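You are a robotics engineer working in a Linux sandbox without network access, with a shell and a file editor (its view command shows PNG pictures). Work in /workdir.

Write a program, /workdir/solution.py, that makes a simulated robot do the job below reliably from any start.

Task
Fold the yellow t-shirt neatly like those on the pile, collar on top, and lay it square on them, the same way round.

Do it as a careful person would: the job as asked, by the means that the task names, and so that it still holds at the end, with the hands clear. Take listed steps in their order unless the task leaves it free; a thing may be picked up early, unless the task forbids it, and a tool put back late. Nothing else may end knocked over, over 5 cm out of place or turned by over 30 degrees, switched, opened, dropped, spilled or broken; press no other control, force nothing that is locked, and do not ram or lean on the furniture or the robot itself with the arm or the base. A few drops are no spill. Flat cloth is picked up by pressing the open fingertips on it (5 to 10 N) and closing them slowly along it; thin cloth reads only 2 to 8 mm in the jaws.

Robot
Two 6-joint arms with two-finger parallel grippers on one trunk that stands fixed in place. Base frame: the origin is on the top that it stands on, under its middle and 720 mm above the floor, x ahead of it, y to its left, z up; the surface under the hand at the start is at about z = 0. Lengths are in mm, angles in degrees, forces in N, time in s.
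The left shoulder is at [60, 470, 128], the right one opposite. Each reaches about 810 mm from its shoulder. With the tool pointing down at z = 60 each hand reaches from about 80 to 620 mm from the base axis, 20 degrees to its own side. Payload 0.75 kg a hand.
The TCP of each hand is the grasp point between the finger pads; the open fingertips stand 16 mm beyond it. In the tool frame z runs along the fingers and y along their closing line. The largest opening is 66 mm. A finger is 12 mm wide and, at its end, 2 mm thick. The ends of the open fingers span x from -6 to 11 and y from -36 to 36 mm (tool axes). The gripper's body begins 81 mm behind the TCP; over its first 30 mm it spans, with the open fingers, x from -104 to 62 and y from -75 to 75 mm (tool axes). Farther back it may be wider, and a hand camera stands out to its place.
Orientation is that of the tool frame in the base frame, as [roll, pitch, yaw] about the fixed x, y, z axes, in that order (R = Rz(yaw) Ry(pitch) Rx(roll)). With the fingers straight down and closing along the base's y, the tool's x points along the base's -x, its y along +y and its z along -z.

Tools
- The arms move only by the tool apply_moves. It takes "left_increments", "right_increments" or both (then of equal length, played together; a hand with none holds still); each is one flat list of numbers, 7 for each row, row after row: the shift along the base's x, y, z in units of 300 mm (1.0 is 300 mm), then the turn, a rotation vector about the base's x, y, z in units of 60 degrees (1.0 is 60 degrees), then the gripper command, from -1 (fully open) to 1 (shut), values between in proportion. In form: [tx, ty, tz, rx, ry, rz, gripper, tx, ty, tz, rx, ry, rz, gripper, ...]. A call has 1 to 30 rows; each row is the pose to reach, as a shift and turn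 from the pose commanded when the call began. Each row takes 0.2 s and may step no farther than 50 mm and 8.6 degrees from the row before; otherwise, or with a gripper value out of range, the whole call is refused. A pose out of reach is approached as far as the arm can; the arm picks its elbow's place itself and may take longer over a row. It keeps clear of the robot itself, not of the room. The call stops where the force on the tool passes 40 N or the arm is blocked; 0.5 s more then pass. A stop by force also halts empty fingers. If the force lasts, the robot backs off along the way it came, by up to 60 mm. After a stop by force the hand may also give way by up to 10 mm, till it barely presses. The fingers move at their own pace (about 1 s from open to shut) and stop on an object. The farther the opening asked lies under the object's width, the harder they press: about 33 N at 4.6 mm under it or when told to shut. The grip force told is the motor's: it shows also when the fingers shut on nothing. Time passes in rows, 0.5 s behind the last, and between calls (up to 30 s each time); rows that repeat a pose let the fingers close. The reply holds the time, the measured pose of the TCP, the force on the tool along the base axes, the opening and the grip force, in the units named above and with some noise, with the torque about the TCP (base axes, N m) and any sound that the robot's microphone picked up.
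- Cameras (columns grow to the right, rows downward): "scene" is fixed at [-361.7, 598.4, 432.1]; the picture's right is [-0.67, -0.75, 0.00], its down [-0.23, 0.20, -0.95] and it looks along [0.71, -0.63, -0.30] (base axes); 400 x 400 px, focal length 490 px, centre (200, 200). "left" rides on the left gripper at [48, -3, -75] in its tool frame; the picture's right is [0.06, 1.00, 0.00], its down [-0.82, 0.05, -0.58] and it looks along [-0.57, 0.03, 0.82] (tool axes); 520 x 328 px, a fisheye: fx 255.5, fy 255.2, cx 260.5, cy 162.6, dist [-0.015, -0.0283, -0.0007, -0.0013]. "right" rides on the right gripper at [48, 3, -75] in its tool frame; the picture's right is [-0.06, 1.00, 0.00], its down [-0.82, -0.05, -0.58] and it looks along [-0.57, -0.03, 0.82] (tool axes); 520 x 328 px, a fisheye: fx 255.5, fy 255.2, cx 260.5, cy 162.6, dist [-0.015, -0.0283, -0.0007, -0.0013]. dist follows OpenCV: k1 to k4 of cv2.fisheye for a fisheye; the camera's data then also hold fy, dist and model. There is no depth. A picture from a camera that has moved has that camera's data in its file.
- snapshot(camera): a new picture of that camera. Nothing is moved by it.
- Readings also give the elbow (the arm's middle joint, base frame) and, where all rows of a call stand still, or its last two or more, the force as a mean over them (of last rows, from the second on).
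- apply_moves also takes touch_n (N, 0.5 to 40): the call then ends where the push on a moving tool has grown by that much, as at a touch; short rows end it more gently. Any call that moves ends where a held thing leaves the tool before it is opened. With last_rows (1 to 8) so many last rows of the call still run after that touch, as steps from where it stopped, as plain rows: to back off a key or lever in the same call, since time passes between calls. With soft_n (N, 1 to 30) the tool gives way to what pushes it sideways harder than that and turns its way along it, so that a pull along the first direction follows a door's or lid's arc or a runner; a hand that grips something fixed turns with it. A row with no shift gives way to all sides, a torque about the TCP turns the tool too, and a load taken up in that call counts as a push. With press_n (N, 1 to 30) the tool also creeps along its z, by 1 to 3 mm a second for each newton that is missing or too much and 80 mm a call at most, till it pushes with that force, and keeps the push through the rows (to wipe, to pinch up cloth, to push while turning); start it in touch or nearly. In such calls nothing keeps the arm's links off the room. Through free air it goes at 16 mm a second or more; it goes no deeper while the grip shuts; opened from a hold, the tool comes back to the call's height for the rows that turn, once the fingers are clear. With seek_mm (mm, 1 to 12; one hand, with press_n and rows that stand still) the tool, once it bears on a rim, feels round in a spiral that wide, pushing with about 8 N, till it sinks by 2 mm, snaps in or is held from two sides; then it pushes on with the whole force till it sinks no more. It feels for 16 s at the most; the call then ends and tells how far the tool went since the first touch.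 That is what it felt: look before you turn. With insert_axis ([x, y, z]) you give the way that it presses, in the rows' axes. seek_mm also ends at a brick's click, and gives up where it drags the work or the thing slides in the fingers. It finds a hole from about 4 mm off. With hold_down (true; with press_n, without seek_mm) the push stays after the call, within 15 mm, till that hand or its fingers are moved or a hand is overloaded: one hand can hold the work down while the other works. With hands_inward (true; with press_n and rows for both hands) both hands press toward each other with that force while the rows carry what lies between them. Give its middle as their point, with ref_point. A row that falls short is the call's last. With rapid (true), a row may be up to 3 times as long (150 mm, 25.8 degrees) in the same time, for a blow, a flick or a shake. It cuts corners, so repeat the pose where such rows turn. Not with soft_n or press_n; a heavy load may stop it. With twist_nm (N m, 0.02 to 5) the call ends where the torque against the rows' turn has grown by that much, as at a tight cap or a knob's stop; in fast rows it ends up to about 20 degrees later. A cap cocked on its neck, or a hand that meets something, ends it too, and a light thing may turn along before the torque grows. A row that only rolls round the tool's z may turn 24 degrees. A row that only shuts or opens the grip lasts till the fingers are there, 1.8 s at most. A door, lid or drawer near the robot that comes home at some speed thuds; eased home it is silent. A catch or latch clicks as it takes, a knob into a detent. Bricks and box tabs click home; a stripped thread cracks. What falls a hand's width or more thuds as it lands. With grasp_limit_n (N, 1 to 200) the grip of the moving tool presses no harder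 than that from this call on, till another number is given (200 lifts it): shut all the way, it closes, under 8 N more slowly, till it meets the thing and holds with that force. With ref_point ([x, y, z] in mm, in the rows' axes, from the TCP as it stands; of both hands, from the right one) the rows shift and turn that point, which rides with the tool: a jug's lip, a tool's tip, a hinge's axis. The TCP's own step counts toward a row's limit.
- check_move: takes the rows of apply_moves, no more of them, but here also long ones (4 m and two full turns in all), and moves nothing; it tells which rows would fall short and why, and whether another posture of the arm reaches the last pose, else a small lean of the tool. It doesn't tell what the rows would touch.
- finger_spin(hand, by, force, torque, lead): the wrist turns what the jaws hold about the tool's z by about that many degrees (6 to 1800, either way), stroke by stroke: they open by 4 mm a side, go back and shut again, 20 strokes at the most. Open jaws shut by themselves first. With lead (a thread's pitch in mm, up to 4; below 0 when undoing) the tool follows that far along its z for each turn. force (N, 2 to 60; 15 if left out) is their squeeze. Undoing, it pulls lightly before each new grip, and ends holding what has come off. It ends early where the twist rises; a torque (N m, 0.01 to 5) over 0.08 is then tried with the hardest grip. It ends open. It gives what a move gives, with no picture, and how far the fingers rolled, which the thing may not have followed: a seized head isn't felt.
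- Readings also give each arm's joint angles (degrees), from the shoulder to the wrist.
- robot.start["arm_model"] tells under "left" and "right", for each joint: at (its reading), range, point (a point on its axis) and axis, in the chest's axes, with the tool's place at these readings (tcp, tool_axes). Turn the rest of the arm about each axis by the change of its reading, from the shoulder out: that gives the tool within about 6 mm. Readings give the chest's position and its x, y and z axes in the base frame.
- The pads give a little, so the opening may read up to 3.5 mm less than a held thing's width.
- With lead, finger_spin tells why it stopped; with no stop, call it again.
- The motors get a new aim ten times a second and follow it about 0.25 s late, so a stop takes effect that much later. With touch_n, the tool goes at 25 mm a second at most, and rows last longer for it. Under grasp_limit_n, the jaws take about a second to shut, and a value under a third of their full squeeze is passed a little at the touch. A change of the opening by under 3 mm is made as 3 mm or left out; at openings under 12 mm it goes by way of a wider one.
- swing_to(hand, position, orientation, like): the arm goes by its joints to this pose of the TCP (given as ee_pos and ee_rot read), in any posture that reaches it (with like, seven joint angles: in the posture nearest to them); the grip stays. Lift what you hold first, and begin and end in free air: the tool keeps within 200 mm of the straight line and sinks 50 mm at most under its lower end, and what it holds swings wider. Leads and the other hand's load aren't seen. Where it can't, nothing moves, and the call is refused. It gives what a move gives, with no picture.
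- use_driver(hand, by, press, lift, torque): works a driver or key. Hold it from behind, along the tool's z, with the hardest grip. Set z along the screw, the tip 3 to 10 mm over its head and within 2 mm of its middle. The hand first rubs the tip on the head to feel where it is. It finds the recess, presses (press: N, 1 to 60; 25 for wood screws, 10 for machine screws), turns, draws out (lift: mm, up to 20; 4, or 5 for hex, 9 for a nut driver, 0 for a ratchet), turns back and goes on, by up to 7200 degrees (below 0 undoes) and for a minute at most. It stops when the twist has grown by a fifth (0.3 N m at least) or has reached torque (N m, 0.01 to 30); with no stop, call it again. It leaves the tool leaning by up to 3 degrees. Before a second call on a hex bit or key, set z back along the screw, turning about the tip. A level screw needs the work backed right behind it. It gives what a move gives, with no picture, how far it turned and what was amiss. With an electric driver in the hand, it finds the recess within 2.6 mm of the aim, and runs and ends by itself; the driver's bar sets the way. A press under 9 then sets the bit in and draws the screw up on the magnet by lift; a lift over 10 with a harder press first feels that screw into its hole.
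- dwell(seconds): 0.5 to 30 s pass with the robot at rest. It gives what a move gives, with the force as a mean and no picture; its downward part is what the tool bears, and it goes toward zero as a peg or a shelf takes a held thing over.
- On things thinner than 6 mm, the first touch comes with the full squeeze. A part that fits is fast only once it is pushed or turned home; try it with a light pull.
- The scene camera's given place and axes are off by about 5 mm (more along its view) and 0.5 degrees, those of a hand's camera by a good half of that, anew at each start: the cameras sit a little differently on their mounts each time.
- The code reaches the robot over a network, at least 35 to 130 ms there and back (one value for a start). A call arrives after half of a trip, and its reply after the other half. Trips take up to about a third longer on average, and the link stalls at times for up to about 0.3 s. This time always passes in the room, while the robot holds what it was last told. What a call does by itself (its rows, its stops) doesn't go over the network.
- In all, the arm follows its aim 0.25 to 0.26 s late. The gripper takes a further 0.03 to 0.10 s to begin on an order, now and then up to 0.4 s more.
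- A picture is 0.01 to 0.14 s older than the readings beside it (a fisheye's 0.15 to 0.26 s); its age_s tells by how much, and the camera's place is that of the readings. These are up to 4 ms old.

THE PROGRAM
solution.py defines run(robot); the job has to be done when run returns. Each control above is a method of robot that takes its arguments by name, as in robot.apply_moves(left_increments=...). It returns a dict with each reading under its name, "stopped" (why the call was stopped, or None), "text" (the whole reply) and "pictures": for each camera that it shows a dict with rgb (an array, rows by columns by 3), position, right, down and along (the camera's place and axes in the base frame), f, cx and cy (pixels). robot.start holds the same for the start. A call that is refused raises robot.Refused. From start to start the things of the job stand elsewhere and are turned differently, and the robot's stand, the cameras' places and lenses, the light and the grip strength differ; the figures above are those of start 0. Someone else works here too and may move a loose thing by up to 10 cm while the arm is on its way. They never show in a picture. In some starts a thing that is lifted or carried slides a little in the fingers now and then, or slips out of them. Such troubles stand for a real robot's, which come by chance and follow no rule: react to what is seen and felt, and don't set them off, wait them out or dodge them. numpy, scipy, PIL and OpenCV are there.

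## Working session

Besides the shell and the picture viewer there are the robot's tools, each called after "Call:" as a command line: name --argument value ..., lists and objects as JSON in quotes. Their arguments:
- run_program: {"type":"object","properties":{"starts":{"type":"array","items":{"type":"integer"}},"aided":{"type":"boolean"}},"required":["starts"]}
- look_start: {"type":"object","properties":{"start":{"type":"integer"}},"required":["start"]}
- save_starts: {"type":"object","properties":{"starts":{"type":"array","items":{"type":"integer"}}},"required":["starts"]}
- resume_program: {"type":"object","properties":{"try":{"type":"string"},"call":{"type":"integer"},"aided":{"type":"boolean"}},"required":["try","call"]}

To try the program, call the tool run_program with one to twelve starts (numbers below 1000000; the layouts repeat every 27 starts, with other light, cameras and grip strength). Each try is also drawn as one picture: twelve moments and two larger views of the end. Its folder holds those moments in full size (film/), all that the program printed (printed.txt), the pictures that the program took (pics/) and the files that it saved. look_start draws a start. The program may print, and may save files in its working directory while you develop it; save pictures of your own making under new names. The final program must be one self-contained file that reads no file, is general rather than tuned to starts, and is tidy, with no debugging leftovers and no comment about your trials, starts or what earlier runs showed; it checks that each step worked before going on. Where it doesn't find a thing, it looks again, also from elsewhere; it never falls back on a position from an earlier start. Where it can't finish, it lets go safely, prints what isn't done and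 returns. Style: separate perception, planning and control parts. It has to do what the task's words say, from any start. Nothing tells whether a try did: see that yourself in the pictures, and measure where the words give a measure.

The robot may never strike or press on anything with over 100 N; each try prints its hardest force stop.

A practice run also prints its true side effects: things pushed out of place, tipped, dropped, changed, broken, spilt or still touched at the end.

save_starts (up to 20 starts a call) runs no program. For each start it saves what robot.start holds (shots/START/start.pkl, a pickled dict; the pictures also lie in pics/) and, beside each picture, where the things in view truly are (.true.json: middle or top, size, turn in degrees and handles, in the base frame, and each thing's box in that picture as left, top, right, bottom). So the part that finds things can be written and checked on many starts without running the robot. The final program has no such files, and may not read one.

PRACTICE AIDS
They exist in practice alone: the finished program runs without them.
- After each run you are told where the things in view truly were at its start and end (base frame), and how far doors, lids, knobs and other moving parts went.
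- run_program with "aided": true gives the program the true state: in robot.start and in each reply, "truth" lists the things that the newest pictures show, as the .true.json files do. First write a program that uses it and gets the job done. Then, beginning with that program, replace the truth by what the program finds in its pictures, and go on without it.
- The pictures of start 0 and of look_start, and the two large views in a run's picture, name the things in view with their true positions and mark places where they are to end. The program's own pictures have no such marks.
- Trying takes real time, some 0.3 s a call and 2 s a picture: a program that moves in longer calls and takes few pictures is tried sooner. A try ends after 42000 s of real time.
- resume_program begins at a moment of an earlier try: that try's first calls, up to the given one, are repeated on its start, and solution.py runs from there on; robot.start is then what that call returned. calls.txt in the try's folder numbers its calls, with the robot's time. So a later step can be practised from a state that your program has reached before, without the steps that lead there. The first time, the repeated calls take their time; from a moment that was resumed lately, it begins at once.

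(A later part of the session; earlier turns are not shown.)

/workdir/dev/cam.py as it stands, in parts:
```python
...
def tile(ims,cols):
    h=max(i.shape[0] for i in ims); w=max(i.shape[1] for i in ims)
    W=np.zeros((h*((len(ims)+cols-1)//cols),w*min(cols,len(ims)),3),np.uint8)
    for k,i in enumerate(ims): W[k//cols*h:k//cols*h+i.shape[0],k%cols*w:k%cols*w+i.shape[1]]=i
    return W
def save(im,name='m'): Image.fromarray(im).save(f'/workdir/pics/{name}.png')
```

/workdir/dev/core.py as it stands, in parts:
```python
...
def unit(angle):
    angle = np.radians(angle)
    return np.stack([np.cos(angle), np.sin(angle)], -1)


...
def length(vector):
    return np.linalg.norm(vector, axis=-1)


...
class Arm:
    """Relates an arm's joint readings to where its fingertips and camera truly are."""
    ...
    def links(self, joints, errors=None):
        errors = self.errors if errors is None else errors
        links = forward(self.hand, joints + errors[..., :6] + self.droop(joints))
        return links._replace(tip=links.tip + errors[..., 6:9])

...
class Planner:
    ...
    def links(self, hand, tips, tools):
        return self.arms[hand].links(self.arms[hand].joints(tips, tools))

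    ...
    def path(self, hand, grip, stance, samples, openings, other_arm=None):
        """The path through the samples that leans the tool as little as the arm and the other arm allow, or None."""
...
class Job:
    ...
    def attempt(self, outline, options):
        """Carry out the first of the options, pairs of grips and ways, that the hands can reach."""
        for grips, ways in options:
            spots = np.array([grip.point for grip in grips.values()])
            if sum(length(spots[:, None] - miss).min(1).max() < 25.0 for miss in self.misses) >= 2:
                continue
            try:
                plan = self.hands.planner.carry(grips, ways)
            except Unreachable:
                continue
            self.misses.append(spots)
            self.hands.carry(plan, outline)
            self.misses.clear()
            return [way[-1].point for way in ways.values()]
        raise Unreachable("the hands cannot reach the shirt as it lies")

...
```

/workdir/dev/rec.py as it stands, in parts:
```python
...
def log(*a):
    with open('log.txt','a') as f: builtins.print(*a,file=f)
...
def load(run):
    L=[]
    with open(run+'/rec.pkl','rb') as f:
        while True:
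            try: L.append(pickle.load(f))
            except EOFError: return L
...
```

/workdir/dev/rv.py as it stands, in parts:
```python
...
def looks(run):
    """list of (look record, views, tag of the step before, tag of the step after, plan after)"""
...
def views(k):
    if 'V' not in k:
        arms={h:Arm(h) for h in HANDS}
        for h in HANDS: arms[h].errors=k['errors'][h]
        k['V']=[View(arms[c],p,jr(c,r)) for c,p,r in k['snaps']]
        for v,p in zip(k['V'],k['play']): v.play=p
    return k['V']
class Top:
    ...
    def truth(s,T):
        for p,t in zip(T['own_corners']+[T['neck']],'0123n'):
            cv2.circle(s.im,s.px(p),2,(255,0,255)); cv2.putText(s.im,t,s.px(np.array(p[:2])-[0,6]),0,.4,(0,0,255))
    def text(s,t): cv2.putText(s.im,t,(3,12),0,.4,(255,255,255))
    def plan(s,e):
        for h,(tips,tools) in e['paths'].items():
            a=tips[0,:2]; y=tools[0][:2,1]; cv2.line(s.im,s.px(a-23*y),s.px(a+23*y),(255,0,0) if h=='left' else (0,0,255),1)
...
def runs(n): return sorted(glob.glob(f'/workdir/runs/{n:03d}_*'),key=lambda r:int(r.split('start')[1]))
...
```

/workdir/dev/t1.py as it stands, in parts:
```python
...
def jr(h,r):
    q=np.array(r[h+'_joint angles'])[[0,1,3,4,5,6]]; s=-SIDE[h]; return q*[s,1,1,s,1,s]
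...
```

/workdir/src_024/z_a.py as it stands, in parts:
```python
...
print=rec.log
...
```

```bash
cd /workdir && cat dev/rv.py && cat /tmp/z1.py /tmp/m3.py
```

```text
"""viewer for recorded runs"""
import sys,glob; sys.path.insert(0,'/workdir/dev')
from core import *
import rec
from cam import tile,save
from t1 import jr
def looks(run):
    """list of (look record, views, tag of the step before, tag of the step after, plan after)"""
    L=rec.load(run); out=[]; snaps=[]; read=None; tag='start'
    for e in L:
        if e['kind']=='call':
            if e['name']=='snapshot':
                c=e['args']['camera']
                if c!='scene': snaps.append((c,e['reply']['pictures'][c],read))
            else: read=e['reply']
        elif e['kind']=='look':
            out.append(dict(e,snaps=snaps[-e['nviews']:],before=tag,plans=[]))
        elif e['kind']=='plan':
            tag=e['tag']
            if out: out[-1]['plans'].append(e)
    return out
def views(k):
    if 'V' not in k:
        arms={h:Arm(h) for h in HANDS}
        for h in HANDS: arms[h].errors=k['errors'][h]
        k['V']=[View(arms[c],p,jr(c,r)) for c,p,r in k['snaps']]
        for v,p in zip(k['V'],k['play']): v.play=p
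    return k['V']
class Top:
    def __init__(s,V,h=3,x=(80,680),y=(-250,430),res=2.,power=2):
        s.x,s.y,s.res=x,y,res
        X,Y=np.meshgrid(np.arange(x[1],x[0],-res),np.arange(y[1],y[0],-res),indexing='ij'); P=at_height(np.stack([X,Y],-1),h); acc=0;tot=0
        for v in V:
            rgb,o=v.sample(P,v.picture['rgb'],v.open); w=(v.weight(P)**power*(o>.99))[...,None]; acc=acc+rgb*w; tot=tot+w
        s.im=np.ascontiguousarray((acc/(tot+1e-30)).astype(np.uint8))
    def px(s,p): return (int(round((s.y[1]-p[1])/s.res)),int(round((s.x[1]-p[0])/s.res)))
    def truth(s,T):
        for p,t in zip(T['own_corners']+[T['neck']],'0123n'):
            cv2.circle(s.im,s.px(p),2,(255,0,255)); cv2.putText(s.im,t,s.px(np.array(p[:2])-[0,6]),0,.4,(0,0,255))
    def text(s,t): cv2.putText(s.im,t,(3,12),0,.4,(255,255,255))
    def plan(s,e):
        for h,(tips,tools) in e['paths'].items():
            a=tips[0,:2]; y=tools[0][:2,1]; cv2.line(s.im,s.px(a-23*y),s.px(a+23*y),(255,0,0) if h=='left' else (0,0,255),1)
    def poly(s,P,col=(255,255,255),closed=True): cv2.polylines(s.im,[np.array([s.px(p) for p in P])],closed,col)
def scenes(run,lo=0,hi=999):
    return [(e['n'],e['tag'],e['reply']['pictures']['scene']['rgb']) for e in rec.load(run) if e['kind']=='call' and e['name']=='snapshot' and e['args']['camera']=='scene' and lo<=e['n']<=hi]
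def runs(n): return sorted(glob.glob(f'/workdir/runs/{n:03d}_*'),key=lambda r:int(r.split('start')[1]))
def sheet(n,sel,cols,name='a',starts=None,**kw):
    ims=[]
    for r in runs(n):
        if starts and int(r.split('start')[1]) not in starts: continue
        for i,k in enumerate(looks(r)):
            if sel(i,k):
                t=Top(views(k),k['height'],**kw)
                if k['truth']: t.truth(k['truth'])
                t.text(f"{r.split('start')[1]}#{i} {k['before']}")
                for e in k['plans']: t.plan(e)
                ims.append(t.im)
    save(tile(ims,cols),name); return len(ims)
def hovers(run):
    """(plan, hand, view, truth, look) of the close looks"""
    L=rec.load(run); out=[]; plan=None; left=[]; K=iter(looks(run))
    for e in L:
        if e['kind']=='look': k=next(K)
        elif e['kind']=='plan': plan=e; left=list(e['paths'])
        elif e['kind']=='call':
            if e['name']!='snapshot':
                read=e['reply']
                if any(v[-1]>.99 for n,v in e['args'].items() if 'increments' in n): left=[]
            elif e['args']['camera'] in left:
                h=e['args']['camera']; a=Arm(h); a.errors=k['errors'][h]; left.remove(h)
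                out.append((plan,h,View(a,e['reply']['pictures'][h],jr(h,read)),k['truth'],k))
    return out
def story(n,starts,first,cols,name='a',**kw):
    """one row a try: the looks from the step `first` on, leaving out those after which nothing moved"""
    ims=[]
    for r in runs(n):
        s=int(r.split('start')[1])
        if s not in starts: continue
        K=looks(r); i0=[i for i,k in enumerate(K) if k['before']==first][-1]; row=[]
        for i in range(i0,len(K)):
            k=K[i]
            if i+1<len(K) and k['truth'] and np.abs(np.subtract(k['truth']['own_corners'],K[i+1]['truth']['own_corners'])).max()<3: continue
            t=Top(views(k),k['height'],**kw)
            if k['truth']: t.truth(k['truth'])
            t.text(f"{s}#{i} {k['before']}")
            for e in k['plans']: t.plan(e)
            row.append(t.im)
        ims+=(row+[row[0]*0]*cols)[:cols]
    save(tile(ims,cols),name)
def zoom(n,items,cols,name='a',half=160,res=.9,power=3):
    """items: (start, tag): the first look after the last step with that tag, centred on the shirt"""
    ims=[]
    for s,tag in items:
        K=[k for k in looks(f'/workdir/runs/{n:03d}_start{s}') if k['before']==tag]
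        if not K: continue
        k=K[-1]; c=k['points'].mean(0)
        t=Top(views(k),k['height'],x=(c[0]-half,c[0]+half),y=(c[1]-half,c[1]+half),res=res,power=power)
        t.im=t.im[:int(2*half/res),:int(2*half/res)].copy()
        if k['truth']: t.truth(k['truth'])
        t.text(f'{s} {tag}'); ims.append(t.im)
    save(tile(ims,cols),name)
import sys; sys.path.insert(0,'/workdir/dev')
from rv import *
for r in runs(20):
    print(r[-8:],[k['before'] for k in looks(r)][-6:], [l.strip() for l in open(r+'/log.txt') if 'VARIANT' in l][-2:])
S=[0,3,6,10,17,22]
zoom(20,[(s,t) for t in ('fold_side','fold_half','lay_on_pile') for s in S],6,half=170,res=1.1)
import sys; sys.path.insert(0,'/workdir/dev')
from rv import *
ims=[]
for run in sys.argv[1:]:
    r=f'/workdir/runs/{run}'; K=looks(r); L=rec.load(r)
    for k in K:
        if k['before'] not in('fold_half','lay_on_pile'): continue
        c=k['points'].mean(0); t=Top(views(k),k['height'],x=(c[0]-160,c[0]+160),y=(c[1]-160,c[1]+160),res=.8,power=3); t.im=t.im[:400,:400].copy(); t.truth(k['truth']); t.text(run)
        for e in k['plans']: t.plan(e)
        ims.append(t.im)
    k=[k for k in K if k['plans'] and k['plans'][-1]['tag']=='fold_half'][-1]; B=Box.along(k['points'],k['shape'][0][1]); p=k['plans'][-1]
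    print(run,'half length',round(B.length/2),'tips',[B.local(p['paths'][h][0][[0,p['rests'][1],p['rests'][-2]],:2]).round().ravel() for h in HANDS]); last=None
    for e in L:
        if e['kind']=='call' and e['n']>=k['n']-1 and e['tag'] in('','fold_half','fold_side'):
            for T in e['reply'].get('truth') or []:
                if T['name'][0]=='y':
                    P=np.array(T['own_corners']+[T['neck']]); Q=np.c_[B.local(P[:,:2]),P[:,2]].round()
                    if last is None or np.abs(Q-last).max()>4: print('  ',e['n'],*[n+str(q).replace('.','') for n,q in zip('hhssn',Q)]); last=Q
save(tile(ims,4),'a')
```

```bash
cd /workdir && cat > dev/lg.sh <<'E'
#!/bin/bash
# concise log: lg.sh RUN
for d in $(ls -d /workdir/runs/$1_start* | sort -t t -k3 -n); do echo -n "== ${d##*start}: "; grep -v "^  \[\|^  shift\|^ fold\|^pile" $d/log.txt | cut -c1-110 | awk '/^STEP/{printf "%s(%s) ", $2,$4; next} {gsub(/ +/," "); printf "|%s| ", $0}'; echo; done
E
chmod +x dev/lg.sh; dev/lg.sh 024 | sed 's/the hands cannot reach the shirt as it lies/UNREACH/g; s/drag([0-9]*) lay_by_ends([0-9]*) lay_by_hem([0-9]*) fold_side([0-9]*) fold_side([0-9]*)/../'
cat > /tmp/z1.py <<'E'
import sys; sys.path.insert(0,'/workdir/dev')
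from rv import *
n=int(sys.argv[1])
S=[int(r.split('start')[1]) for r in runs(n)]
def zoom1(items,cols,name,half,res):
    ims=[]
    for s,tag,which in items:
        K=[k for k in looks(f'/workdir/runs/{n:03d}_start{s}') if k['before']==tag]
        if not K: continue
        k=K[which]; c=k['points'].mean(0)
        t=Top(views(k),k['height'],x=(c[0]-half,c[0]+half),y=(c[1]-half,c[1]+half),res=res,power=3)
        t.im=t.im[:int(2*half/res),:int(2*half/res)].copy()
        if k['truth']: t.truth(k['truth'])
        for e in k['plans']: t.plan(e)
        t.text(f'{s} {tag}'); ims.append(t.im)
    save(tile(ims,cols),name)
zoom1([(s,'fold_half',0) for s in S],4,'a',160,.9)
zoom1([(s,'fold_side',-1) for s in S],4,'b',240,1.35)
zoom1([(s,'lay_on_pile',-1) for s in S],4,'c',180,1.0)
E
python3 /tmp/z1.py 24
```

```text
== 5: .. fold_half(193) |VARIANT half (10.0, 20.0, 50.0, 0.0)| | strip [363.3 55.5 106.2 193.2 434.1]| lay_on_pile(228) |VARIANT stack (45.0, 20.0, 40.0, 0.0)| | packet [367.6 39.4 -81.3 216.4 215. ]| |on the pile: [-41.3 -9.8] [102.3 207.5 279.5 3.1]| 
== 7: .. fold_half(203) |VARIANT half (3.0, 20.0, 50.0, 0.0)| | strip [377.9 80.4 115.9 187.6 433.5]| lay_on_pile(238) |VARIANT stack (80.0, 20.0, 20.0, -20.0)| | packet [387.9 71.7 -69.5 218.5 209.2]| |on the pile: [-26.3 -20.3] [114.9 206.4 271.9 2.8]| 
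== 8: .. fold_half(203) |VARIANT half (3.0, 20.0, 50.0, 0.0)| | strip [375.6 77. 121.1 178.3 436.1]| lay_on_pile(238) |VARIANT stack (60.0, 20.0, 20.0, 0.0)| | packet [384.6 65.7 -64.2 179.9 209.7]| |SETBACK the fingers caught no cloth| lay_on_pile(264) | packet [377.9 64.9 -67.2 171.8 210.2]| |on the pile: [-13.7 -13.7] [-103.3 215.6 174.5 15.4]| 
== 9: .. fold_half(204) |VARIANT half (10.0, 20.0, 35.0, 0.0)| | strip [376.6 84.9 119.4 191.5 438.6]| lay_on_pile(239) |VARIANT stack (45.0, 20.0, 40.0, 0.0)| | packet [378.6 74.9 -63.6 186.9 211.1]| |on the pile: [-25.9 -16.3] [118.5 200.6 287.2 4.6]| 
== 11: drag(54) lay_by_ends(87) lay_by_ends(110) lay_by_hem(145) fold_side(179) fold_side(209) fold_half(240) |VARIANT half (3.0, 20.0, 50.0, 0.0)| | strip [368.2 75.7 119.7 184.8 438.9]| |SETBACK the fingers caught no cloth| fold_half(267) | strip [359.8 86.2 116.9 183.8 432.1]| lay_on_pile(302) |VARIANT stack (60.0, 20.0, 20.0, 0.0)| | packet [353.6 77.3 -63.6 189.7 202. ]| |on the pile: [-13. -11.8] [ 7.8 227. 205. 3. ]| lay_on_pile(348) | packet [ 106.9 -213.5 28.4 227. 205. ]| |SETBACK a hand fell short of its path| |Setback: a hand fell short of its path| |Setback: a hand fell short of its path| |Setback: a hand fell short of its path| |on the pile: [ -42. -177.9] [134.7 312.3 404.9 0. ]| 
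== 12: .. fold_half(204) |VARIANT half (10.0, 20.0, 35.0, 0.0)| | strip [391.2 77.6 117. 187.9 429.4]| lay_on_pile(239) |VARIANT stack (80.0, 20.0, 20.0, -20.0)| | packet [396.7 66.6 -64.4 197.6 218.1]| |SETBACK the fingers caught no cloth| lay_on_pile(265) | packet [393.8 66.5 -64.2 196.7 218.6]| |on the pile: [ 32.7 -10. ] [ 16.3 260.9 199.7 0.1]| 
== 13: .. fold_half(203) |VARIANT half (10.0, 20.0, 50.0, 0.0)| | strip [387.2 83.4 116.2 179. 436.9]| |SETBACK the fingers caught no cloth| fold_half(230) | strip [384.5 91.3 114.6 177.8 434.5]| lay_on_pile(263) |VARIANT stack (80.0, 20.0, 20.0, -20.0)| | packet [392.6 88.8 -74.4 193.6 214.3]| |on the pile: [ 5.6 -15.2] [ 7.5 206. 221.7 2.2]| lay_on_pile(309) | packet [ 101.6 -202.6 -8.1 206. 221.7]| |SETBACK stopped in row 4 (right hand): the force on the tool passed its limit at 55 N (the readings are from a| |on the pile: [ -7.2 -20.1] [ 5.2 206.1 223.4 2.1]| 
== 14: .. fold_side(194) fold_side(225) fold_half(256) |VARIANT half (14.0, 28.0, 60.0, 0.0)| | strip [281.9 -15.2 85.9 180. 427.9]| |SETBACK UNREACH| fold_half(266) | strip [282. -15.2 85.9 180. 428.1]| |SETBACK UNREACH| fold_half(276) | strip [281.9 -15. 85.9 180.2 428.1]| |SETBACK UNREACH| fold_half(286) | strip [281.6 -15.1 85.8 179.8 427.8]| |SETBACK UNREACH| fold_half(296) | strip [281.7 -15.2 85.8 180.4 428.2]| |SETBACK UNREACH| fold_half(306) | strip [282. -15.1 86. 179.6 427.9]| |SETBACK UNREACH| 
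== 16: .. fold_half(183) |VARIANT half (14.0, 28.0, 60.0, 0.0)| | strip [390. 78.2 116.9 188.6 434.2]| lay_on_pile(220) |VARIANT stack (60.0, 20.0, 20.0, 0.0)| | packet [391.1 56.8 -58.1 184.6 200.7]| |SETBACK the fingers caught no cloth| lay_on_pile(246) | packet [392.2 53.4 -60.2 171.5 204.8]| |SETBACK stopped in row 3 (right hand): the force on the tool passed its limit at 40 N (the readings are from a| lay_on_pile(271) | packet [388.7 51.9 -60.7 179.9 211.7]| |SETBACK UNREACH| lay_on_pile(281) | packet [388.7 52.4 -61.4 181.9 210.4]| |SETBACK UNREACH| lay_on_pile(291) | packet [389.2 52.4 -61.4 181.1 209.8]| |SETBACK UNREACH| lay_on_pile(301) | packet [388.4 52.7 -60.6 179.8 210.6]| |SETBACK UNREACH| 
== 18: drag(42) lay_by_ends(75) lay_by_hem(97) drag(132) lay_by_ends(165) lay_by_ends(187) 
== 19: .. fold_half(192) |VARIANT half (14.0, 28.0, 60.0, 0.0)| | strip [384.6 77.8 116.7 177.6 438.7]| lay_on_pile(225) |VARIANT stack (60.0, 20.0, 20.0, 0.0)| | packet [389.8 75.5 -66.8 188.9 219.6]| |SETBACK the fingers caught no cloth| lay_on_pile(251) | packet [388.3 79.8 -63.7 183.3 219.7]| |SETBACK UNREACH| lay_on_pile(261) | packet [388.6 79.3 -63.7 183.3 218.5]| |SETBACK UNREACH| lay_on_pile(271) | packet [385.1 76.4 -66.8 184.7 219.1]| |SETBACK UNREACH| lay_on_pile(281) | packet [388.5 79.3 -63.7 183.2 218.7]| |SETBACK UNREACH| lay_on_pile(291) | packet [388.9 79.4 -63.7 183.9 218.5]| |SETBACK UNREACH| 
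== 20: .. fold_half(203) |VARIANT half (10.0, 20.0, 50.0, 0.0)| | strip [355.9 70. 125. 174.7 435. ]| lay_on_pile(238) |VARIANT stack (45.0, 20.0, 40.0, 0.0)| | packet [382.1 44.8 -68.3 180.3 202.9]| |SETBACK the fingers caught no cloth| lay_on_pile(264) | packet [380.1 44.8 -67.7 163.9 204.6]| |on the pile: [ 0.5 -12.9] [-77.8 201.8 186.7 0.3]| 
```

View /workdir/pics/a.png

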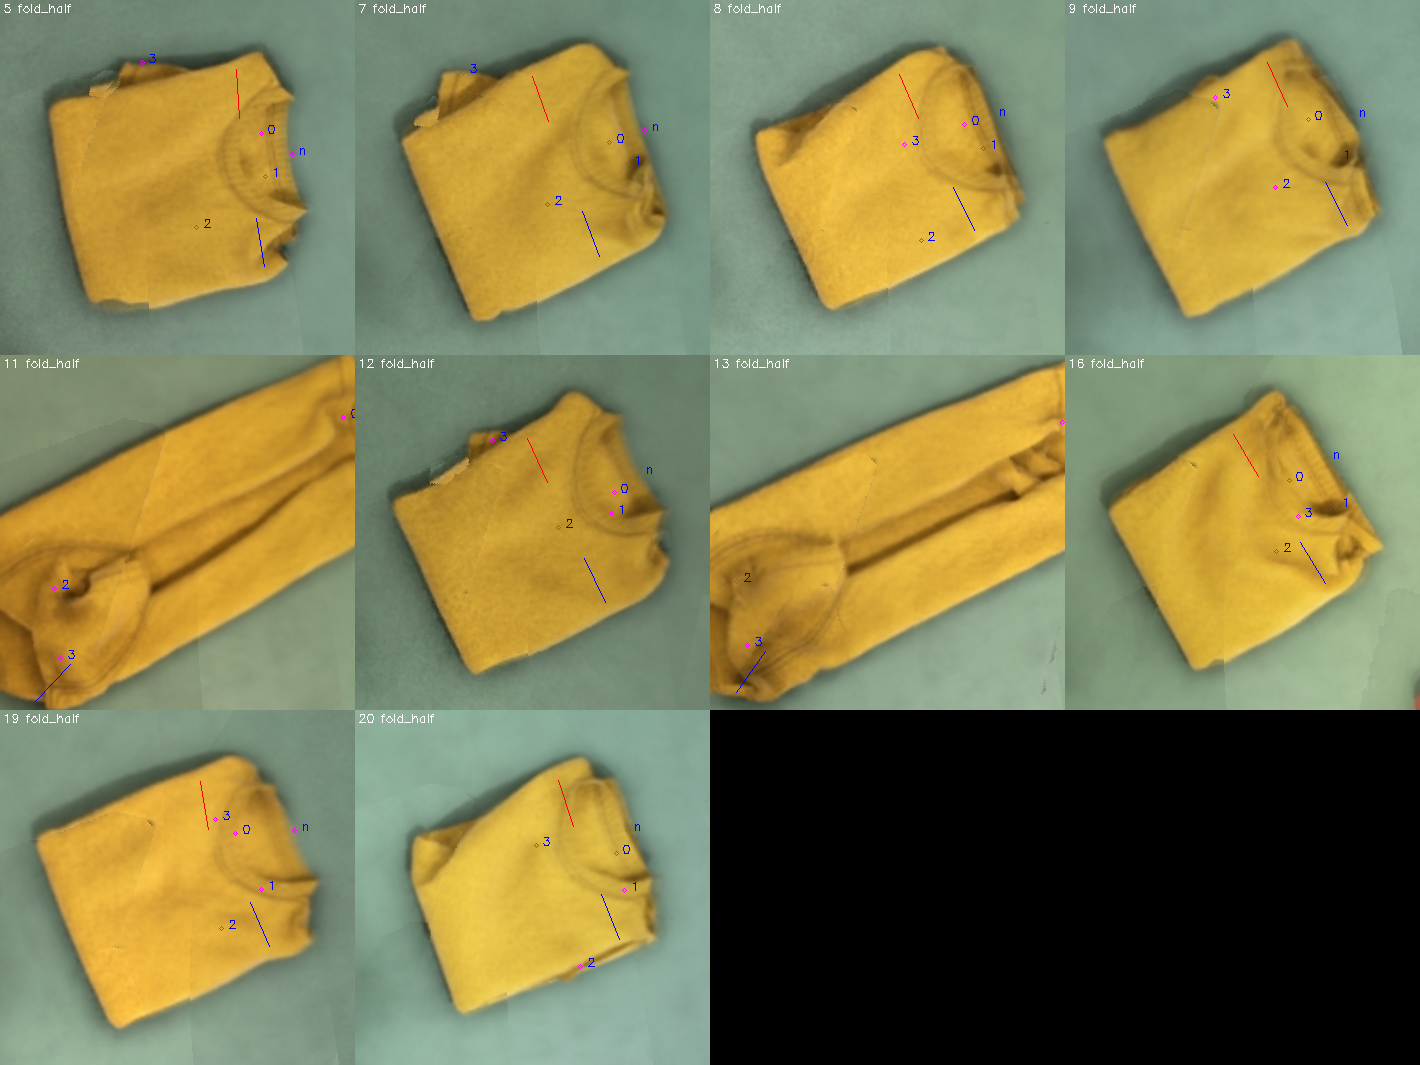

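View /workdir/pics/b.png

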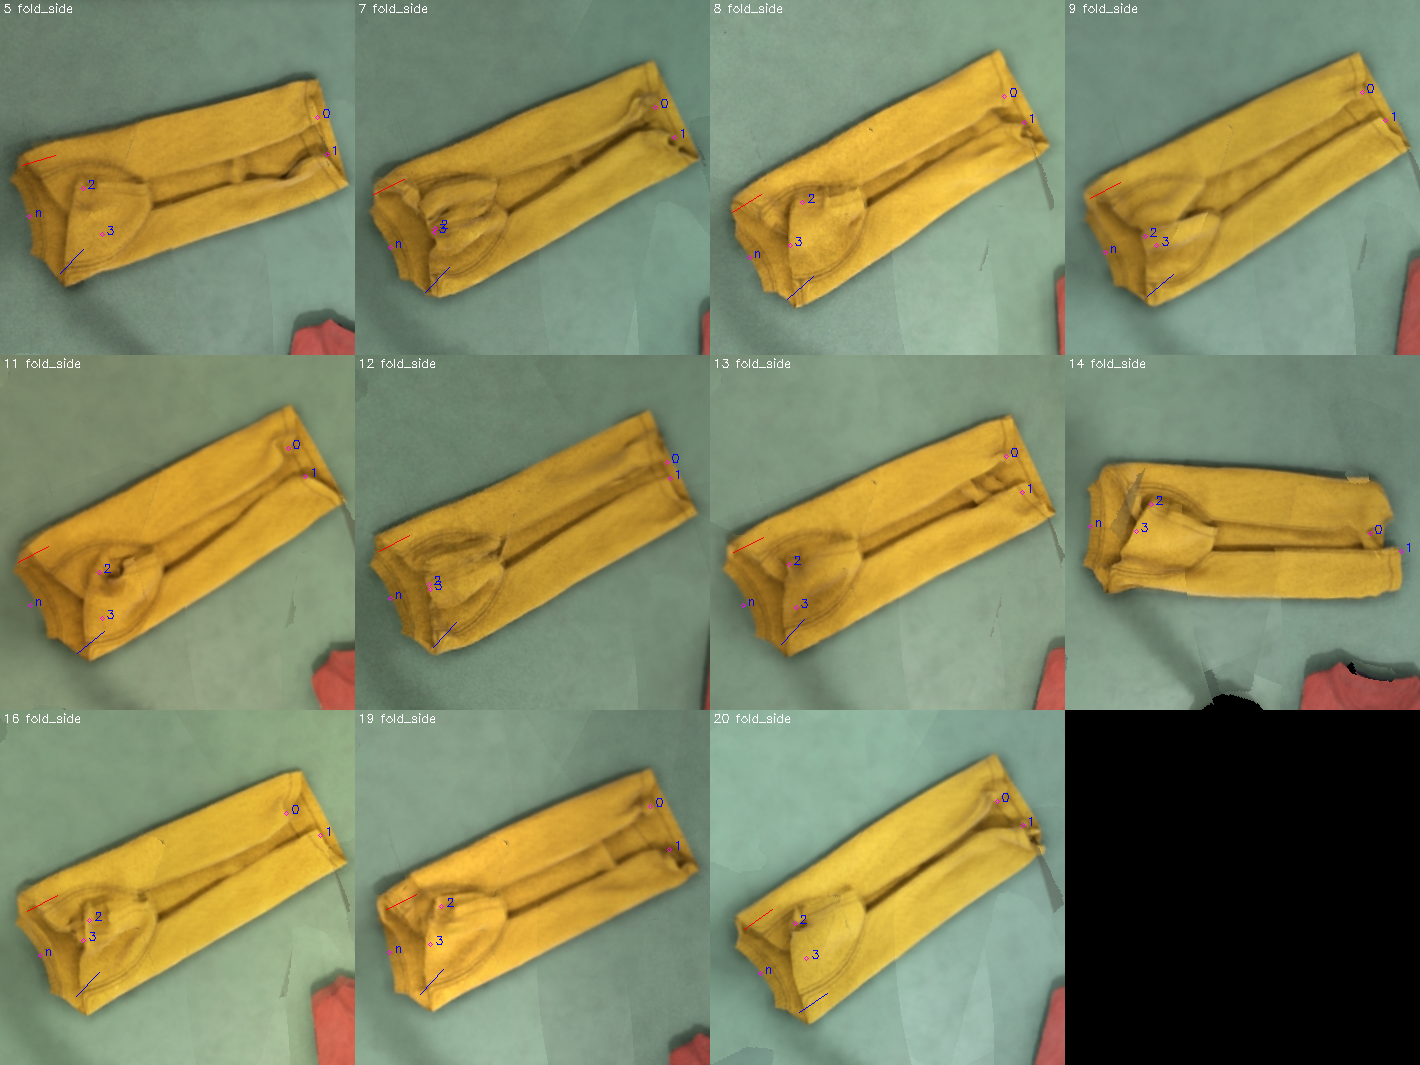

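View /workdir/pics/c.png

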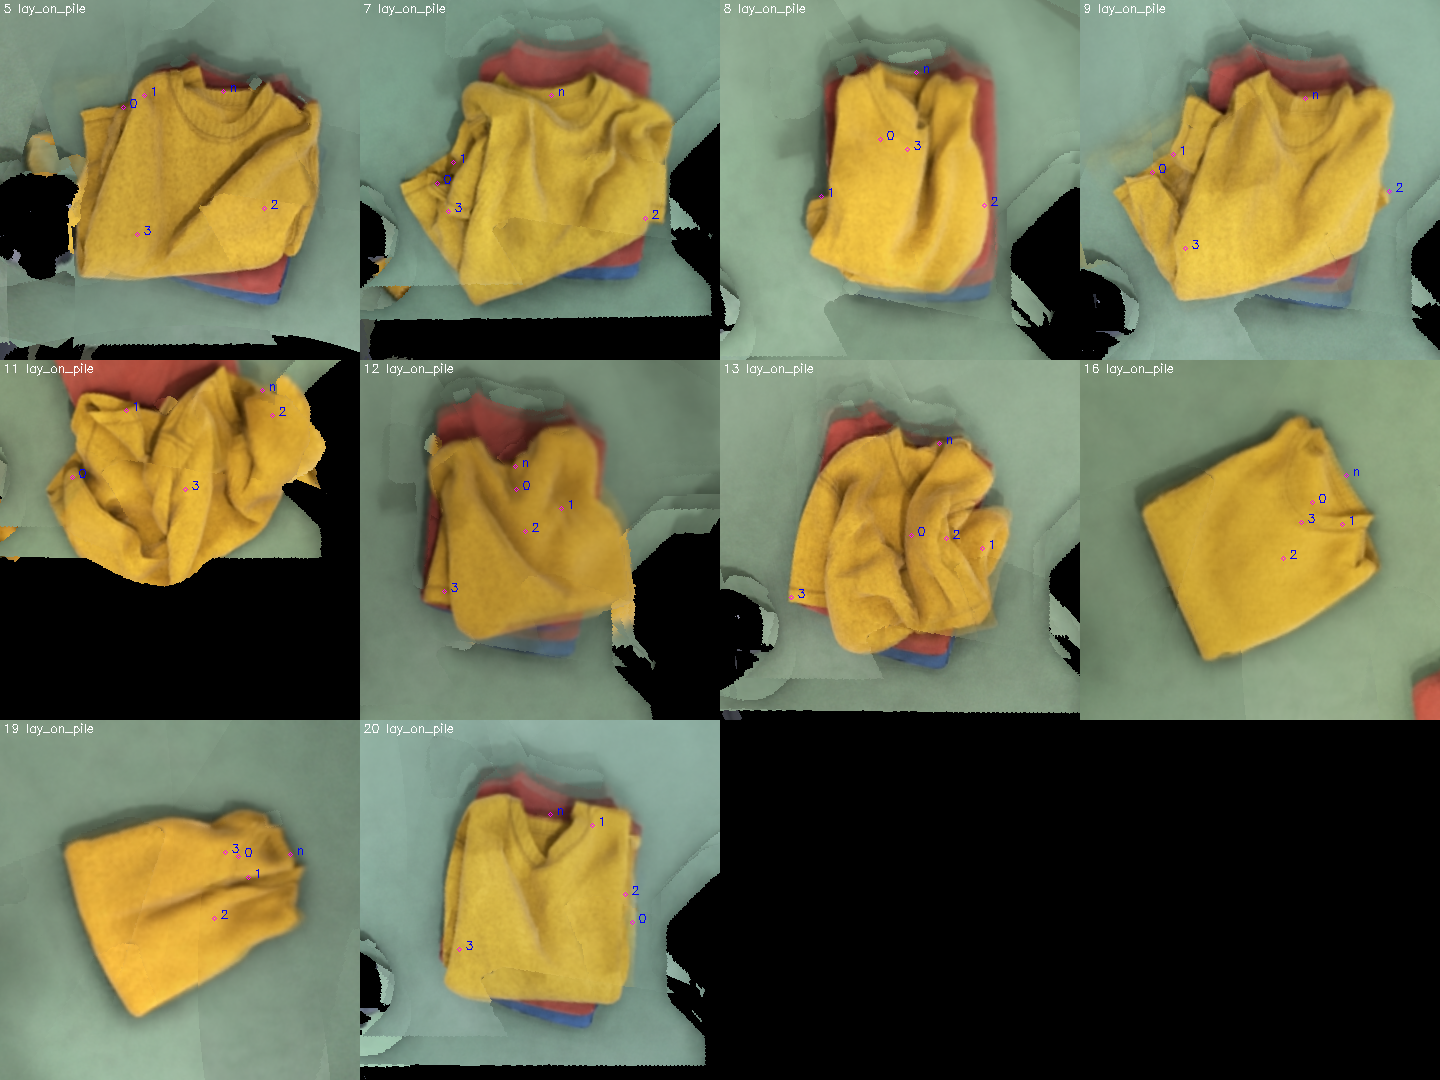

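```bash
cd /workdir && for n in 012 013 014 015 016 017 018 019 020 021 022; do echo "## $n: $(ls -d runs/${n}_* | wc -l) starts; steps: $(cat runs/${n}_*/log.txt | grep '^STEP' | awk '{print $2}' | sort | uniq -c | awk '{printf "%s:%s ",$2,$1}')"; cat runs/${n}_*/log.txt | grep VARIANT | sort | uniq -c | cut -c1-100 | head -12; done; ls runs/024_start7 runs/024_start7/film
```

```text
## 012: 12 starts; steps: 
## 013: 12 starts; steps: 
## 014: 1 starts; steps: 
## 015: 1 starts; steps: 
## 016: 12 starts; steps: 
## 017: 12 starts; steps: drag:52 lay_by_ends:34 lay_by_side:8 
## 018: 12 starts; steps: drag:23 fold_half:8 fold_side:2 lay_by_ends:55 lay_by_hem:31 
## 019: 12 starts; steps: drag:14 fold_half:13 fold_side:45 lay_by_ends:17 lay_by_hem:10 stack:10 
      2 VARIANT far [('left', 'right'), (None, 'left')]
      3 VARIANT far [('left', 'right')]
      5 VARIANT far [('left', None), (None, 'left')]
      2 VARIANT far [(None, 'left'), ('left', None)]
      2 VARIANT flip {'rise': [(0.0, 0.55), (0.0, 1.0), (0.25, 1), (0.5, 1), (0.75, 1), (1, 1)], 'cl
      3 VARIANT flip {'rise': [(0.0, 0.55), (0.0, 1.0), (0.25, 1), (0.5, 1), (0.75, 1), (1, 1)], 'cl
      2 VARIANT flip {'side': 70.0, 'clear': 45.0}
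      3 VARIANT flip {}
      3 VARIANT half (140.0, 25.0)
      3 VARIANT half (140.0, 60.0)
      3 VARIANT half (90.0, 25.0)
      3 VARIANT half (90.0, 60.0)
## 020: 12 starts; steps: drag:15 fold_half:12 fold_side:23 lay_by_ends:11 lay_by_hem:11 lay_on_pile:26 
      6 VARIANT drag 50.0
      5 VARIANT drag 75.0
      4 VARIANT flip (135.0, 0.0)
      4 VARIANT flip (135.0, 30.0)
      3 VARIANT flip (90.0, 30.0)
      4 VARIANT half ('collar', 0.0)
      3 VARIANT half ('collar', 30.0)
      4 VARIANT half ('hem', 0.0)
      3 VARIANT side (135.0, 0.0)
      3 VARIANT side (135.0, 30.0)
      3 VARIANT side (180.0, 0.0)
      2 VARIANT side (180.0, 30.0)
## 021: 1 starts; steps: fold_half:1 lay_on_pile:1 
      1 VARIANT half (10.0, 50.0, 0.0)
      1 VARIANT stack (12.0, 0.0, 0.0)
## 022: 1 starts; steps: fold_half:1 lay_on_pile:1 
      1 VARIANT half (10.0, 0.0, 0.0)
      1 VARIANT stack (20.0, 0.0, 0.0)
runs/024_start7:
calls.txt
film
film.png
log.txt
pics
printed.txt
rec.pkl
solution.py

runs/024_start7/film:
00_0s.png
01_47s.png
02_78s.png
03_109s.png
04_136s.png
05_168s.png
06_212s.png
07_247s.png
08_266s.png
09_294s.png
10_302s.png
11_326s.pngcat: 'runs/012_*/log.txt': No such file or directory
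cat: 'runs/012_*/log.txt': No such file or directory
cat: 'runs/014_*/log.txt': No such file or directory
cat: 'runs/014_*/log.txt': No such file or directory
cat: 'runs/015_*/log.txt': No such file or directory
cat: 'runs/015_*/log.txt': No such file or directory
```

```bash
cd /workdir && sed -n '/^def stacking/,/^def folding/p' src_020/d_planning.py | head -60; sed -n '/def lay_on_pile/,/# The stages/p' src_020/f_job.py; sed -n '/def lay_on_pile/,/# The stages/p' src_019/f_job.py
```

```text
    def lay_on_pile(self, outline, packet):
        """Hang the folded shirt from its folded edge, and lay it on the pile from the collar's end on."""
        pile, hand_side = self.room.pile, np.sign(packet.local(packet.centre + [0.0, 1.0])[0])
        grips = {}
        for hand in HANDS:
            side = hand_side * SIDE[hand]
            corner = packet.local(outline.outermost(packet.heading - 135.0 * side).point) - [14.0 * side, 0.0]
            grips[hand] = outline.edge_grip(Corner(packet.place(corner), packet.heading), packet.heading,
                                            packet.heading, 4.0)
        ends = {hand: pile.place([-hand_side * packet.local(grip.point)[0], 8.0 - pile.length / 2])
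                for hand, grip in grips.items()}
        self.attempt(outline, ((grips, laying(self.room, grips, ends, pile.heading + 180.0, pile.length - 15.0,
                                              self.DRAG, lean=lean, thickness=8.0)) for lean in (0.0, 20.0, 35.0, 45.0)))

    # The stages
```

```bash
cd /workdir && grep -n "def stack" -A32 runs/019_start0/solution.py | tail -80 | cut -c1-220; grep -h VARIANT runs/019_*/log.txt | grep -v "flip\|far\|half" | sort | uniq -c
```

```text
1308:    def stack(self, outline, packet, height):
1309-        edge = Corner(packet.place([0.0, -packet.length / 2]), packet.heading)
1310-        grip = outline.edge_grip(edge, packet.heading, 4.0)
1311-        self.attempt(outline, [({"right": grip}, {"right": sliding(self.room, grip, packet, height)})])
1312-
1313-    def recover(self):
1314-        for _ in range(3):
1315-            try:
1316-                return self.hands.let_go()
1317-            except (Setback, self.hands.robot.Refused) as trouble:
1318-                print("Setback:", trouble)
1319-
1320-
1321-def run(robot):
1322-    job = Job(robot)
1323-    for _ in range(STEP_LIMIT):
1324-        try:
1325-            if job.step():
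1326-                print("The yellow t-shirt lies folded on the pile.")
1327-                return
1328-        except (Setback, robot.Refused) as trouble:
1329-            print("Setback:", trouble)
1330-            job.recover()
1331-    print("Not done: the yellow t-shirt does not lie neatly folded on the pile.")
1332-
1333-import sys,os; sys.path.insert(0,'/workdir/dev')
1334-import rec,time,traceback
1335-print=rec.log
1336-def pick(stage,options):
1337-    k=0
1338-    while True:
1339-        try: os.close(os.open(f'/workdir/locks/{stage}_{k}',os.O_CREAT|os.O_EXCL)); break
1340-        except FileExistsError: k+=1
      4 VARIANT release (12.0, 0.0)
      3 VARIANT release (16.0, 35.0)
      4 VARIANT release (22.0, 0.0)
      1 VARIANT release (24.0, 35.0)
      3 VARIANT sweep 0.0
      7 VARIANT sweep 20.0
```

```bash
cd /workdir && cat > /tmp/z2.py <<'E'
import sys; sys.path.insert(0,'/workdir/dev')
from rv import *
ims=[]
for n,tag in((19,'stack'),(20,'lay_on_pile'),(21,'lay_on_pile'),(22,'lay_on_pile')):
  for r in runs(n):
    K=[k for k in looks(r) if k['before']==tag]
    if not K: continue
    k=K[0]; c=k['pile'][0]; half=170
    if length(k['points'].mean(0)-c)>150: continue
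    t=Top(views(k),k['height'],x=(c[0]-half,c[0]+half),y=(c[1]-half,c[1]+half),res=1.2,power=3); t.im=t.im[:283,:283].copy()
    if k['truth']: t.truth(k['truth'])
    t.text(f"{n}/{r.split('start')[1]} "+' '.join(l.split(None,2)[2].strip() for l in open(r+'/log.txt') if l.startswith('VARIANT') and l.split()[1] in('stack','drag'))[:30]); ims.append(t.im)
save(tile(ims,5),'a')
E
python3 /tmp/z2.py
```

```text
(no output)
```

View /workdir/pics/a.png

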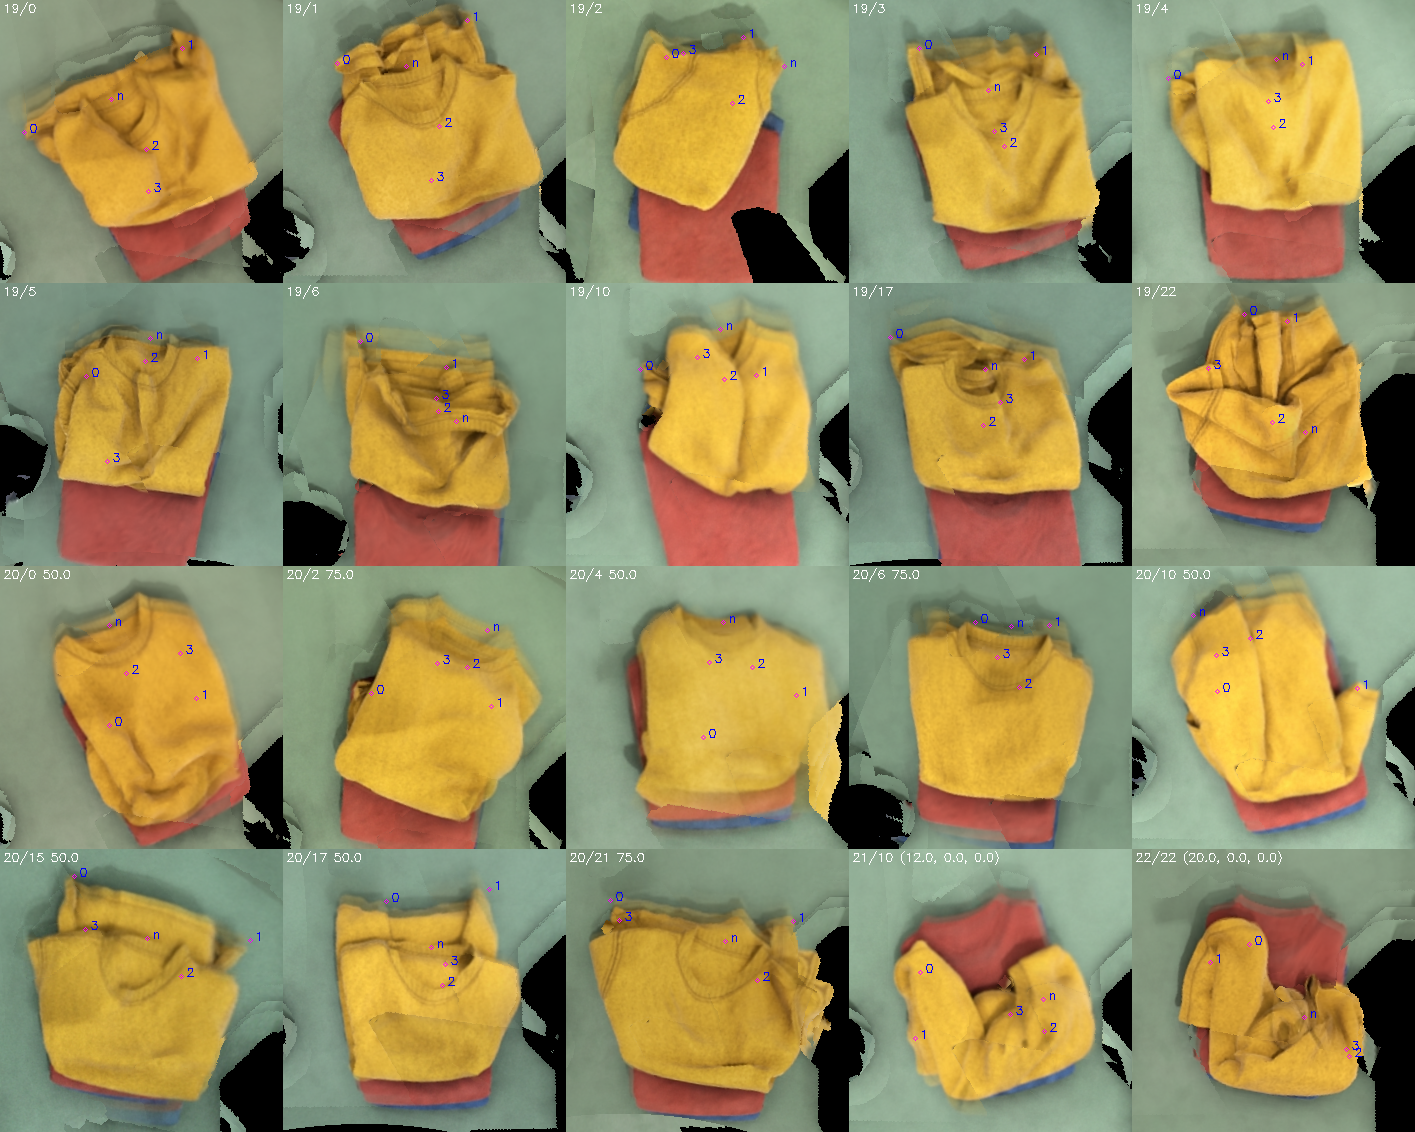

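```bash
cd /workdir && cat > /tmp/f1.py <<'E'
import sys; sys.path.insert(0,'/workdir/dev')
from rv import *
def pinches(r):
    L=rec.load(r); out=[]; plan=None; prev=None; k=None
    for e in L:
        if e['kind']=='look': k=e
        elif e['kind']=='plan': plan=e; state=0
        elif e['kind']=='call' and e['name']=='apply_moves':
            shut=any(v[-1]>.99 for n,v in e['args'].items() if 'increments' in n)
            if plan and shut and state==0: out.append([plan,k,prev,e['reply']]); state=1
            prev=e['reply']
    return out
def tips(h,k,rd):
    a=Arm(h); a.errors=k['errors'][h]; l=a.links(jr(h,rd)); w=rd[h+'_grip_width']
    return l.tip+np.array([[-.5],[.5]])*w*l.tool[:,1],l
if __name__=='__main__':
  for n in map(int,sys.argv[2:]):
    for r in runs(n):
        for plan,k,a,b in pinches(r):
            if plan['tag'] not in sys.argv[1].split(','): continue
            s=f"{n}/{r.split('start')[1]:>2} {plan['tag'][:9]}"
            for h in plan['paths']:
                g=plan['grips'][h]; A,l=tips(h,k,a); B,_=tips(h,k,b); c=unit(g[2]); o=np.argsort(A[:,:2]@c)
                A,B=A[o],B[o]
                s+=f" | {h[0]} tilt{np.degrees(np.arccos(-l.tool[2,2])):3.0f} z out/in {A[0,2]:4.1f} {A[1,2]:4.1f} ->{B[:,2].mean():4.1f} moved {(B[0,:2]-A[0,:2])@c:3.0f} {(B[1,:2]-A[1,:2])@c:3.0f} w{b[h+'_grip_width']:.1f}"
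            print(s)
E
python3 /tmp/f1.py lay_on_pile 24 21 22; python3 /tmp/f1.py fold_half 24;  python3 /tmp/f1.py lay_on_pile 20 | awk '!s[$1]++'
```

```text
24/ 5 lay_on_pi | l tilt 35 z out/in  4.3 19.6 -> 7.4 moved  28 -10 w3.1 | r tilt 20 z out/in  0.3 16.0 -> 3.7 moved  35  -5 w3.1
24/ 7 lay_on_pi | l tilt 21 z out/in -1.5 14.0 -> 4.1 moved  25 -12 w4.8 | r tilt 20 z out/in  1.8 17.6 -> 3.8 moved  35  -6 w3.4
24/ 8 lay_on_pi | l tilt 25 z out/in  3.4 19.3 -> 3.2 moved  16 -26 w0.0 | r tilt 19 z out/in -2.2 13.0 -> 3.0 moved  33  -7 w3.4
24/ 8 lay_on_pi | l tilt 21 z out/in  2.4 18.3 -> 8.9 moved  25 -11 w6.5 | r tilt 28 z out/in -1.5 13.5 -> 2.5 moved  34  -6 w3.4
24/ 9 lay_on_pi | l tilt 24 z out/in  1.8 17.5 -> 2.8 moved  31  -9 w2.2 | r tilt 20 z out/in -0.9 14.7 -> 5.4 moved  36  -4 w3.8
24/11 lay_on_pi | l tilt 20 z out/in  0.8 16.2 -> 5.4 moved  25 -13 w4.2 | r tilt 20 z out/in  2.5 18.2 -> 7.1 moved  37  -4 w3.5
24/11 lay_on_pi | l tilt 21 z out/in  0.5 15.7 -> 3.6 moved  30  -6 w7.1 | r tilt 20 z out/in 35.1 50.4 ->43.3 moved  35  -4 w4.8
24/12 lay_on_pi | l tilt 22 z out/in  0.1 15.8 ->-0.4 moved  17 -25 w0.0 | r tilt 20 z out/in  1.8 17.5 -> 7.5 moved  37  -2 w5.1
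24/12 lay_on_pi | l tilt 21 z out/in  0.4 16.1 -> 4.1 moved  29 -10 w3.5 | r tilt 20 z out/in  1.7 17.3 -> 6.6 moved  38  -2 w4.5
24/13 lay_on_pi | l tilt 21 z out/in  1.4 17.2 -> 9.2 moved  29 -10 w3.5 | r tilt 19 z out/in -0.0 15.3 -> 8.1 moved  37   1 w8.1
24/16 lay_on_pi | l tilt 21 z out/in -3.5 12.2 ->-2.6 moved  29 -14 w0.0 | r tilt 20 z out/in  1.0 16.7 -> 7.1 moved  38  -1 w4.8
24/16 lay_on_pi | l tilt 21 z out/in -3.2 12.5 -> 5.3 moved  15 -25 w3.3 | r tilt 29 z out/in  4.2 19.3 ->10.9 moved  25 -15 w4.0
24/19 lay_on_pi | l tilt 29 z out/in  3.1 18.6 -> 2.8 moved  37  -4 w0.0 | r tilt 20 z out/in  1.0 16.5 -> 7.0 moved  34  -4 w5.9
24/20 lay_on_pi | l tilt 29 z out/in  6.6 21.7 -> 6.1 moved   8 -33 w0.0 | r tilt 19 z out/in -0.9 14.5 -> 6.1 moved  35  -4 w4.4
24/20 lay_on_pi | l tilt 28 z out/in  6.9 22.2 -> 8.4 moved  30  -9 w3.3 | r tilt 21 z out/in -0.4 15.2 -> 6.3 moved  36  -3 w5.4
21/10 lay_on_pi | l tilt 13 z out/in  3.4  3.9 -> 1.4 moved  33  -4 w4.2 | r tilt 42 z out/in  7.2  7.3 -> 7.2 moved  38  -3 w3.8
22/22 lay_on_pi | l tilt  7 z out/in  6.2  6.7 -> 6.0 moved  34  -5 w7.0 | r tilt 21 z out/in  7.3  7.2 -> 7.3 moved  34  -6 w4.2
24/ 5 fold_half | l tilt  0 z out/in  3.0  3.1 -> 3.0 moved  36  -7 w2.0 | r tilt 42 z out/in  9.1  9.5 -> 9.8 moved  31  -6 w3.1
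24/ 7 fold_half | l tilt  0 z out/in  1.6  1.4 -> 0.4 moved  36  -8 w2.5 | r tilt 42 z out/in 10.6 11.0 ->11.2 moved  32  -7 w3.9
24/ 8 fold_half | l tilt  7 z out/in  4.1  4.4 -> 3.9 moved  37  -5 w3.4 | r tilt 41 z out/in  5.9  6.2 -> 4.9 moved  32 -10 w2.7
24/ 9 fold_half | l tilt  0 z out/in  2.2  2.1 -> 1.7 moved  36  -6 w3.8 | r tilt 42 z out/in  6.6  7.0 -> 7.0 moved  34  -8 w3.5
24/11 fold_half | l tilt  1 z out/in  4.0  4.5 -> 3.9 moved  37  -9 w0.0 | r tilt 43 z out/in 11.1 11.7 ->11.4 moved  35  -7 w3.7
24/11 fold_half | l tilt  0 z out/in  4.4  4.6 -> 4.4 moved  41  -3 w1.3 | r tilt 42 z out/in 11.4 11.7 ->11.3 moved  33  -7 w3.7
24/12 fold_half | l tilt  0 z out/in  2.7  2.6 -> 2.5 moved  37  -4 w4.5 | r tilt 42 z out/in 10.5 10.6 ->10.5 moved  31  -8 w3.8
24/13 fold_half | l tilt  6 z out/in  2.4  2.9 -> 3.6 moved  39  -6 w0.0 | r tilt 43 z out/in  8.9  9.0 -> 8.8 moved  35  -5 w3.7
24/13 fold_half | l tilt  0 z out/in  2.5  2.5 -> 2.3 moved  34  -9 w2.1 | r tilt 42 z out/in  8.8  9.3 -> 8.0 moved  28  -8 w3.5
24/16 fold_half | l tilt  7 z out/in -0.0  0.1 -> 0.2 moved  36  -4 w5.3 | r tilt 42 z out/in 11.0 11.7 ->11.3 moved  33  -6 w4.0
24/19 fold_half | l tilt  0 z out/in  3.6  3.7 -> 2.7 moved  36  -6 w3.6 | r tilt 42 z out/in  8.2  8.7 -> 8.9 moved  33  -7 w3.6
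24/20 fold_half | l tilt  7 z out/in  5.2  5.6 -> 6.3 moved  37  -3 w5.4 | r tilt 42 z out/in  8.0  8.6 -> 8.7 moved  33 -11 w2.1
20/ 0 lay_on_pi | l tilt 28 z out/in 12.6 12.6 ->11.5 moved  33  -8 w5.7 | r tilt 43 z out/in 11.9 12.3 ->12.5 moved  35  -3 w6.4
20/10 lay_on_pi | l tilt 21 z out/in  7.0  7.3 -> 7.2 moved  36  -8 w1.9 | r tilt 42 z out/in  8.2  8.4 -> 8.2 moved  39  -2 w3.8
20/15 lay_on_pi | l tilt 20 z out/in  3.7  3.7 -> 3.4 moved  16  -6 w2.2 | r tilt 44 z out/in 13.9 13.7 ->13.8 moved  31  -9 w5.9
20/17 lay_on_pi | l tilt 35 z out/in 10.7 10.5 ->11.0 moved  36  -3 w4.0 | r tilt 43 z out/in 12.6 12.9 ->13.1 moved  29 -13 w3.7
20/21 lay_on_pi | l tilt 28 z out/in  8.6  8.7 -> 8.4 moved  29  -3 w4.5 | r tilt 43 z out/in 13.3 13.3 ->12.7 moved  32  -8 w6.1
20/22 lay_on_pi | l tilt 42 z out/in 11.0 10.8 -> 9.6 moved  30  -5 w0.0 | r tilt 43 z out/in 11.9 12.3 ->12.5 moved  29 -11 w5.6
```

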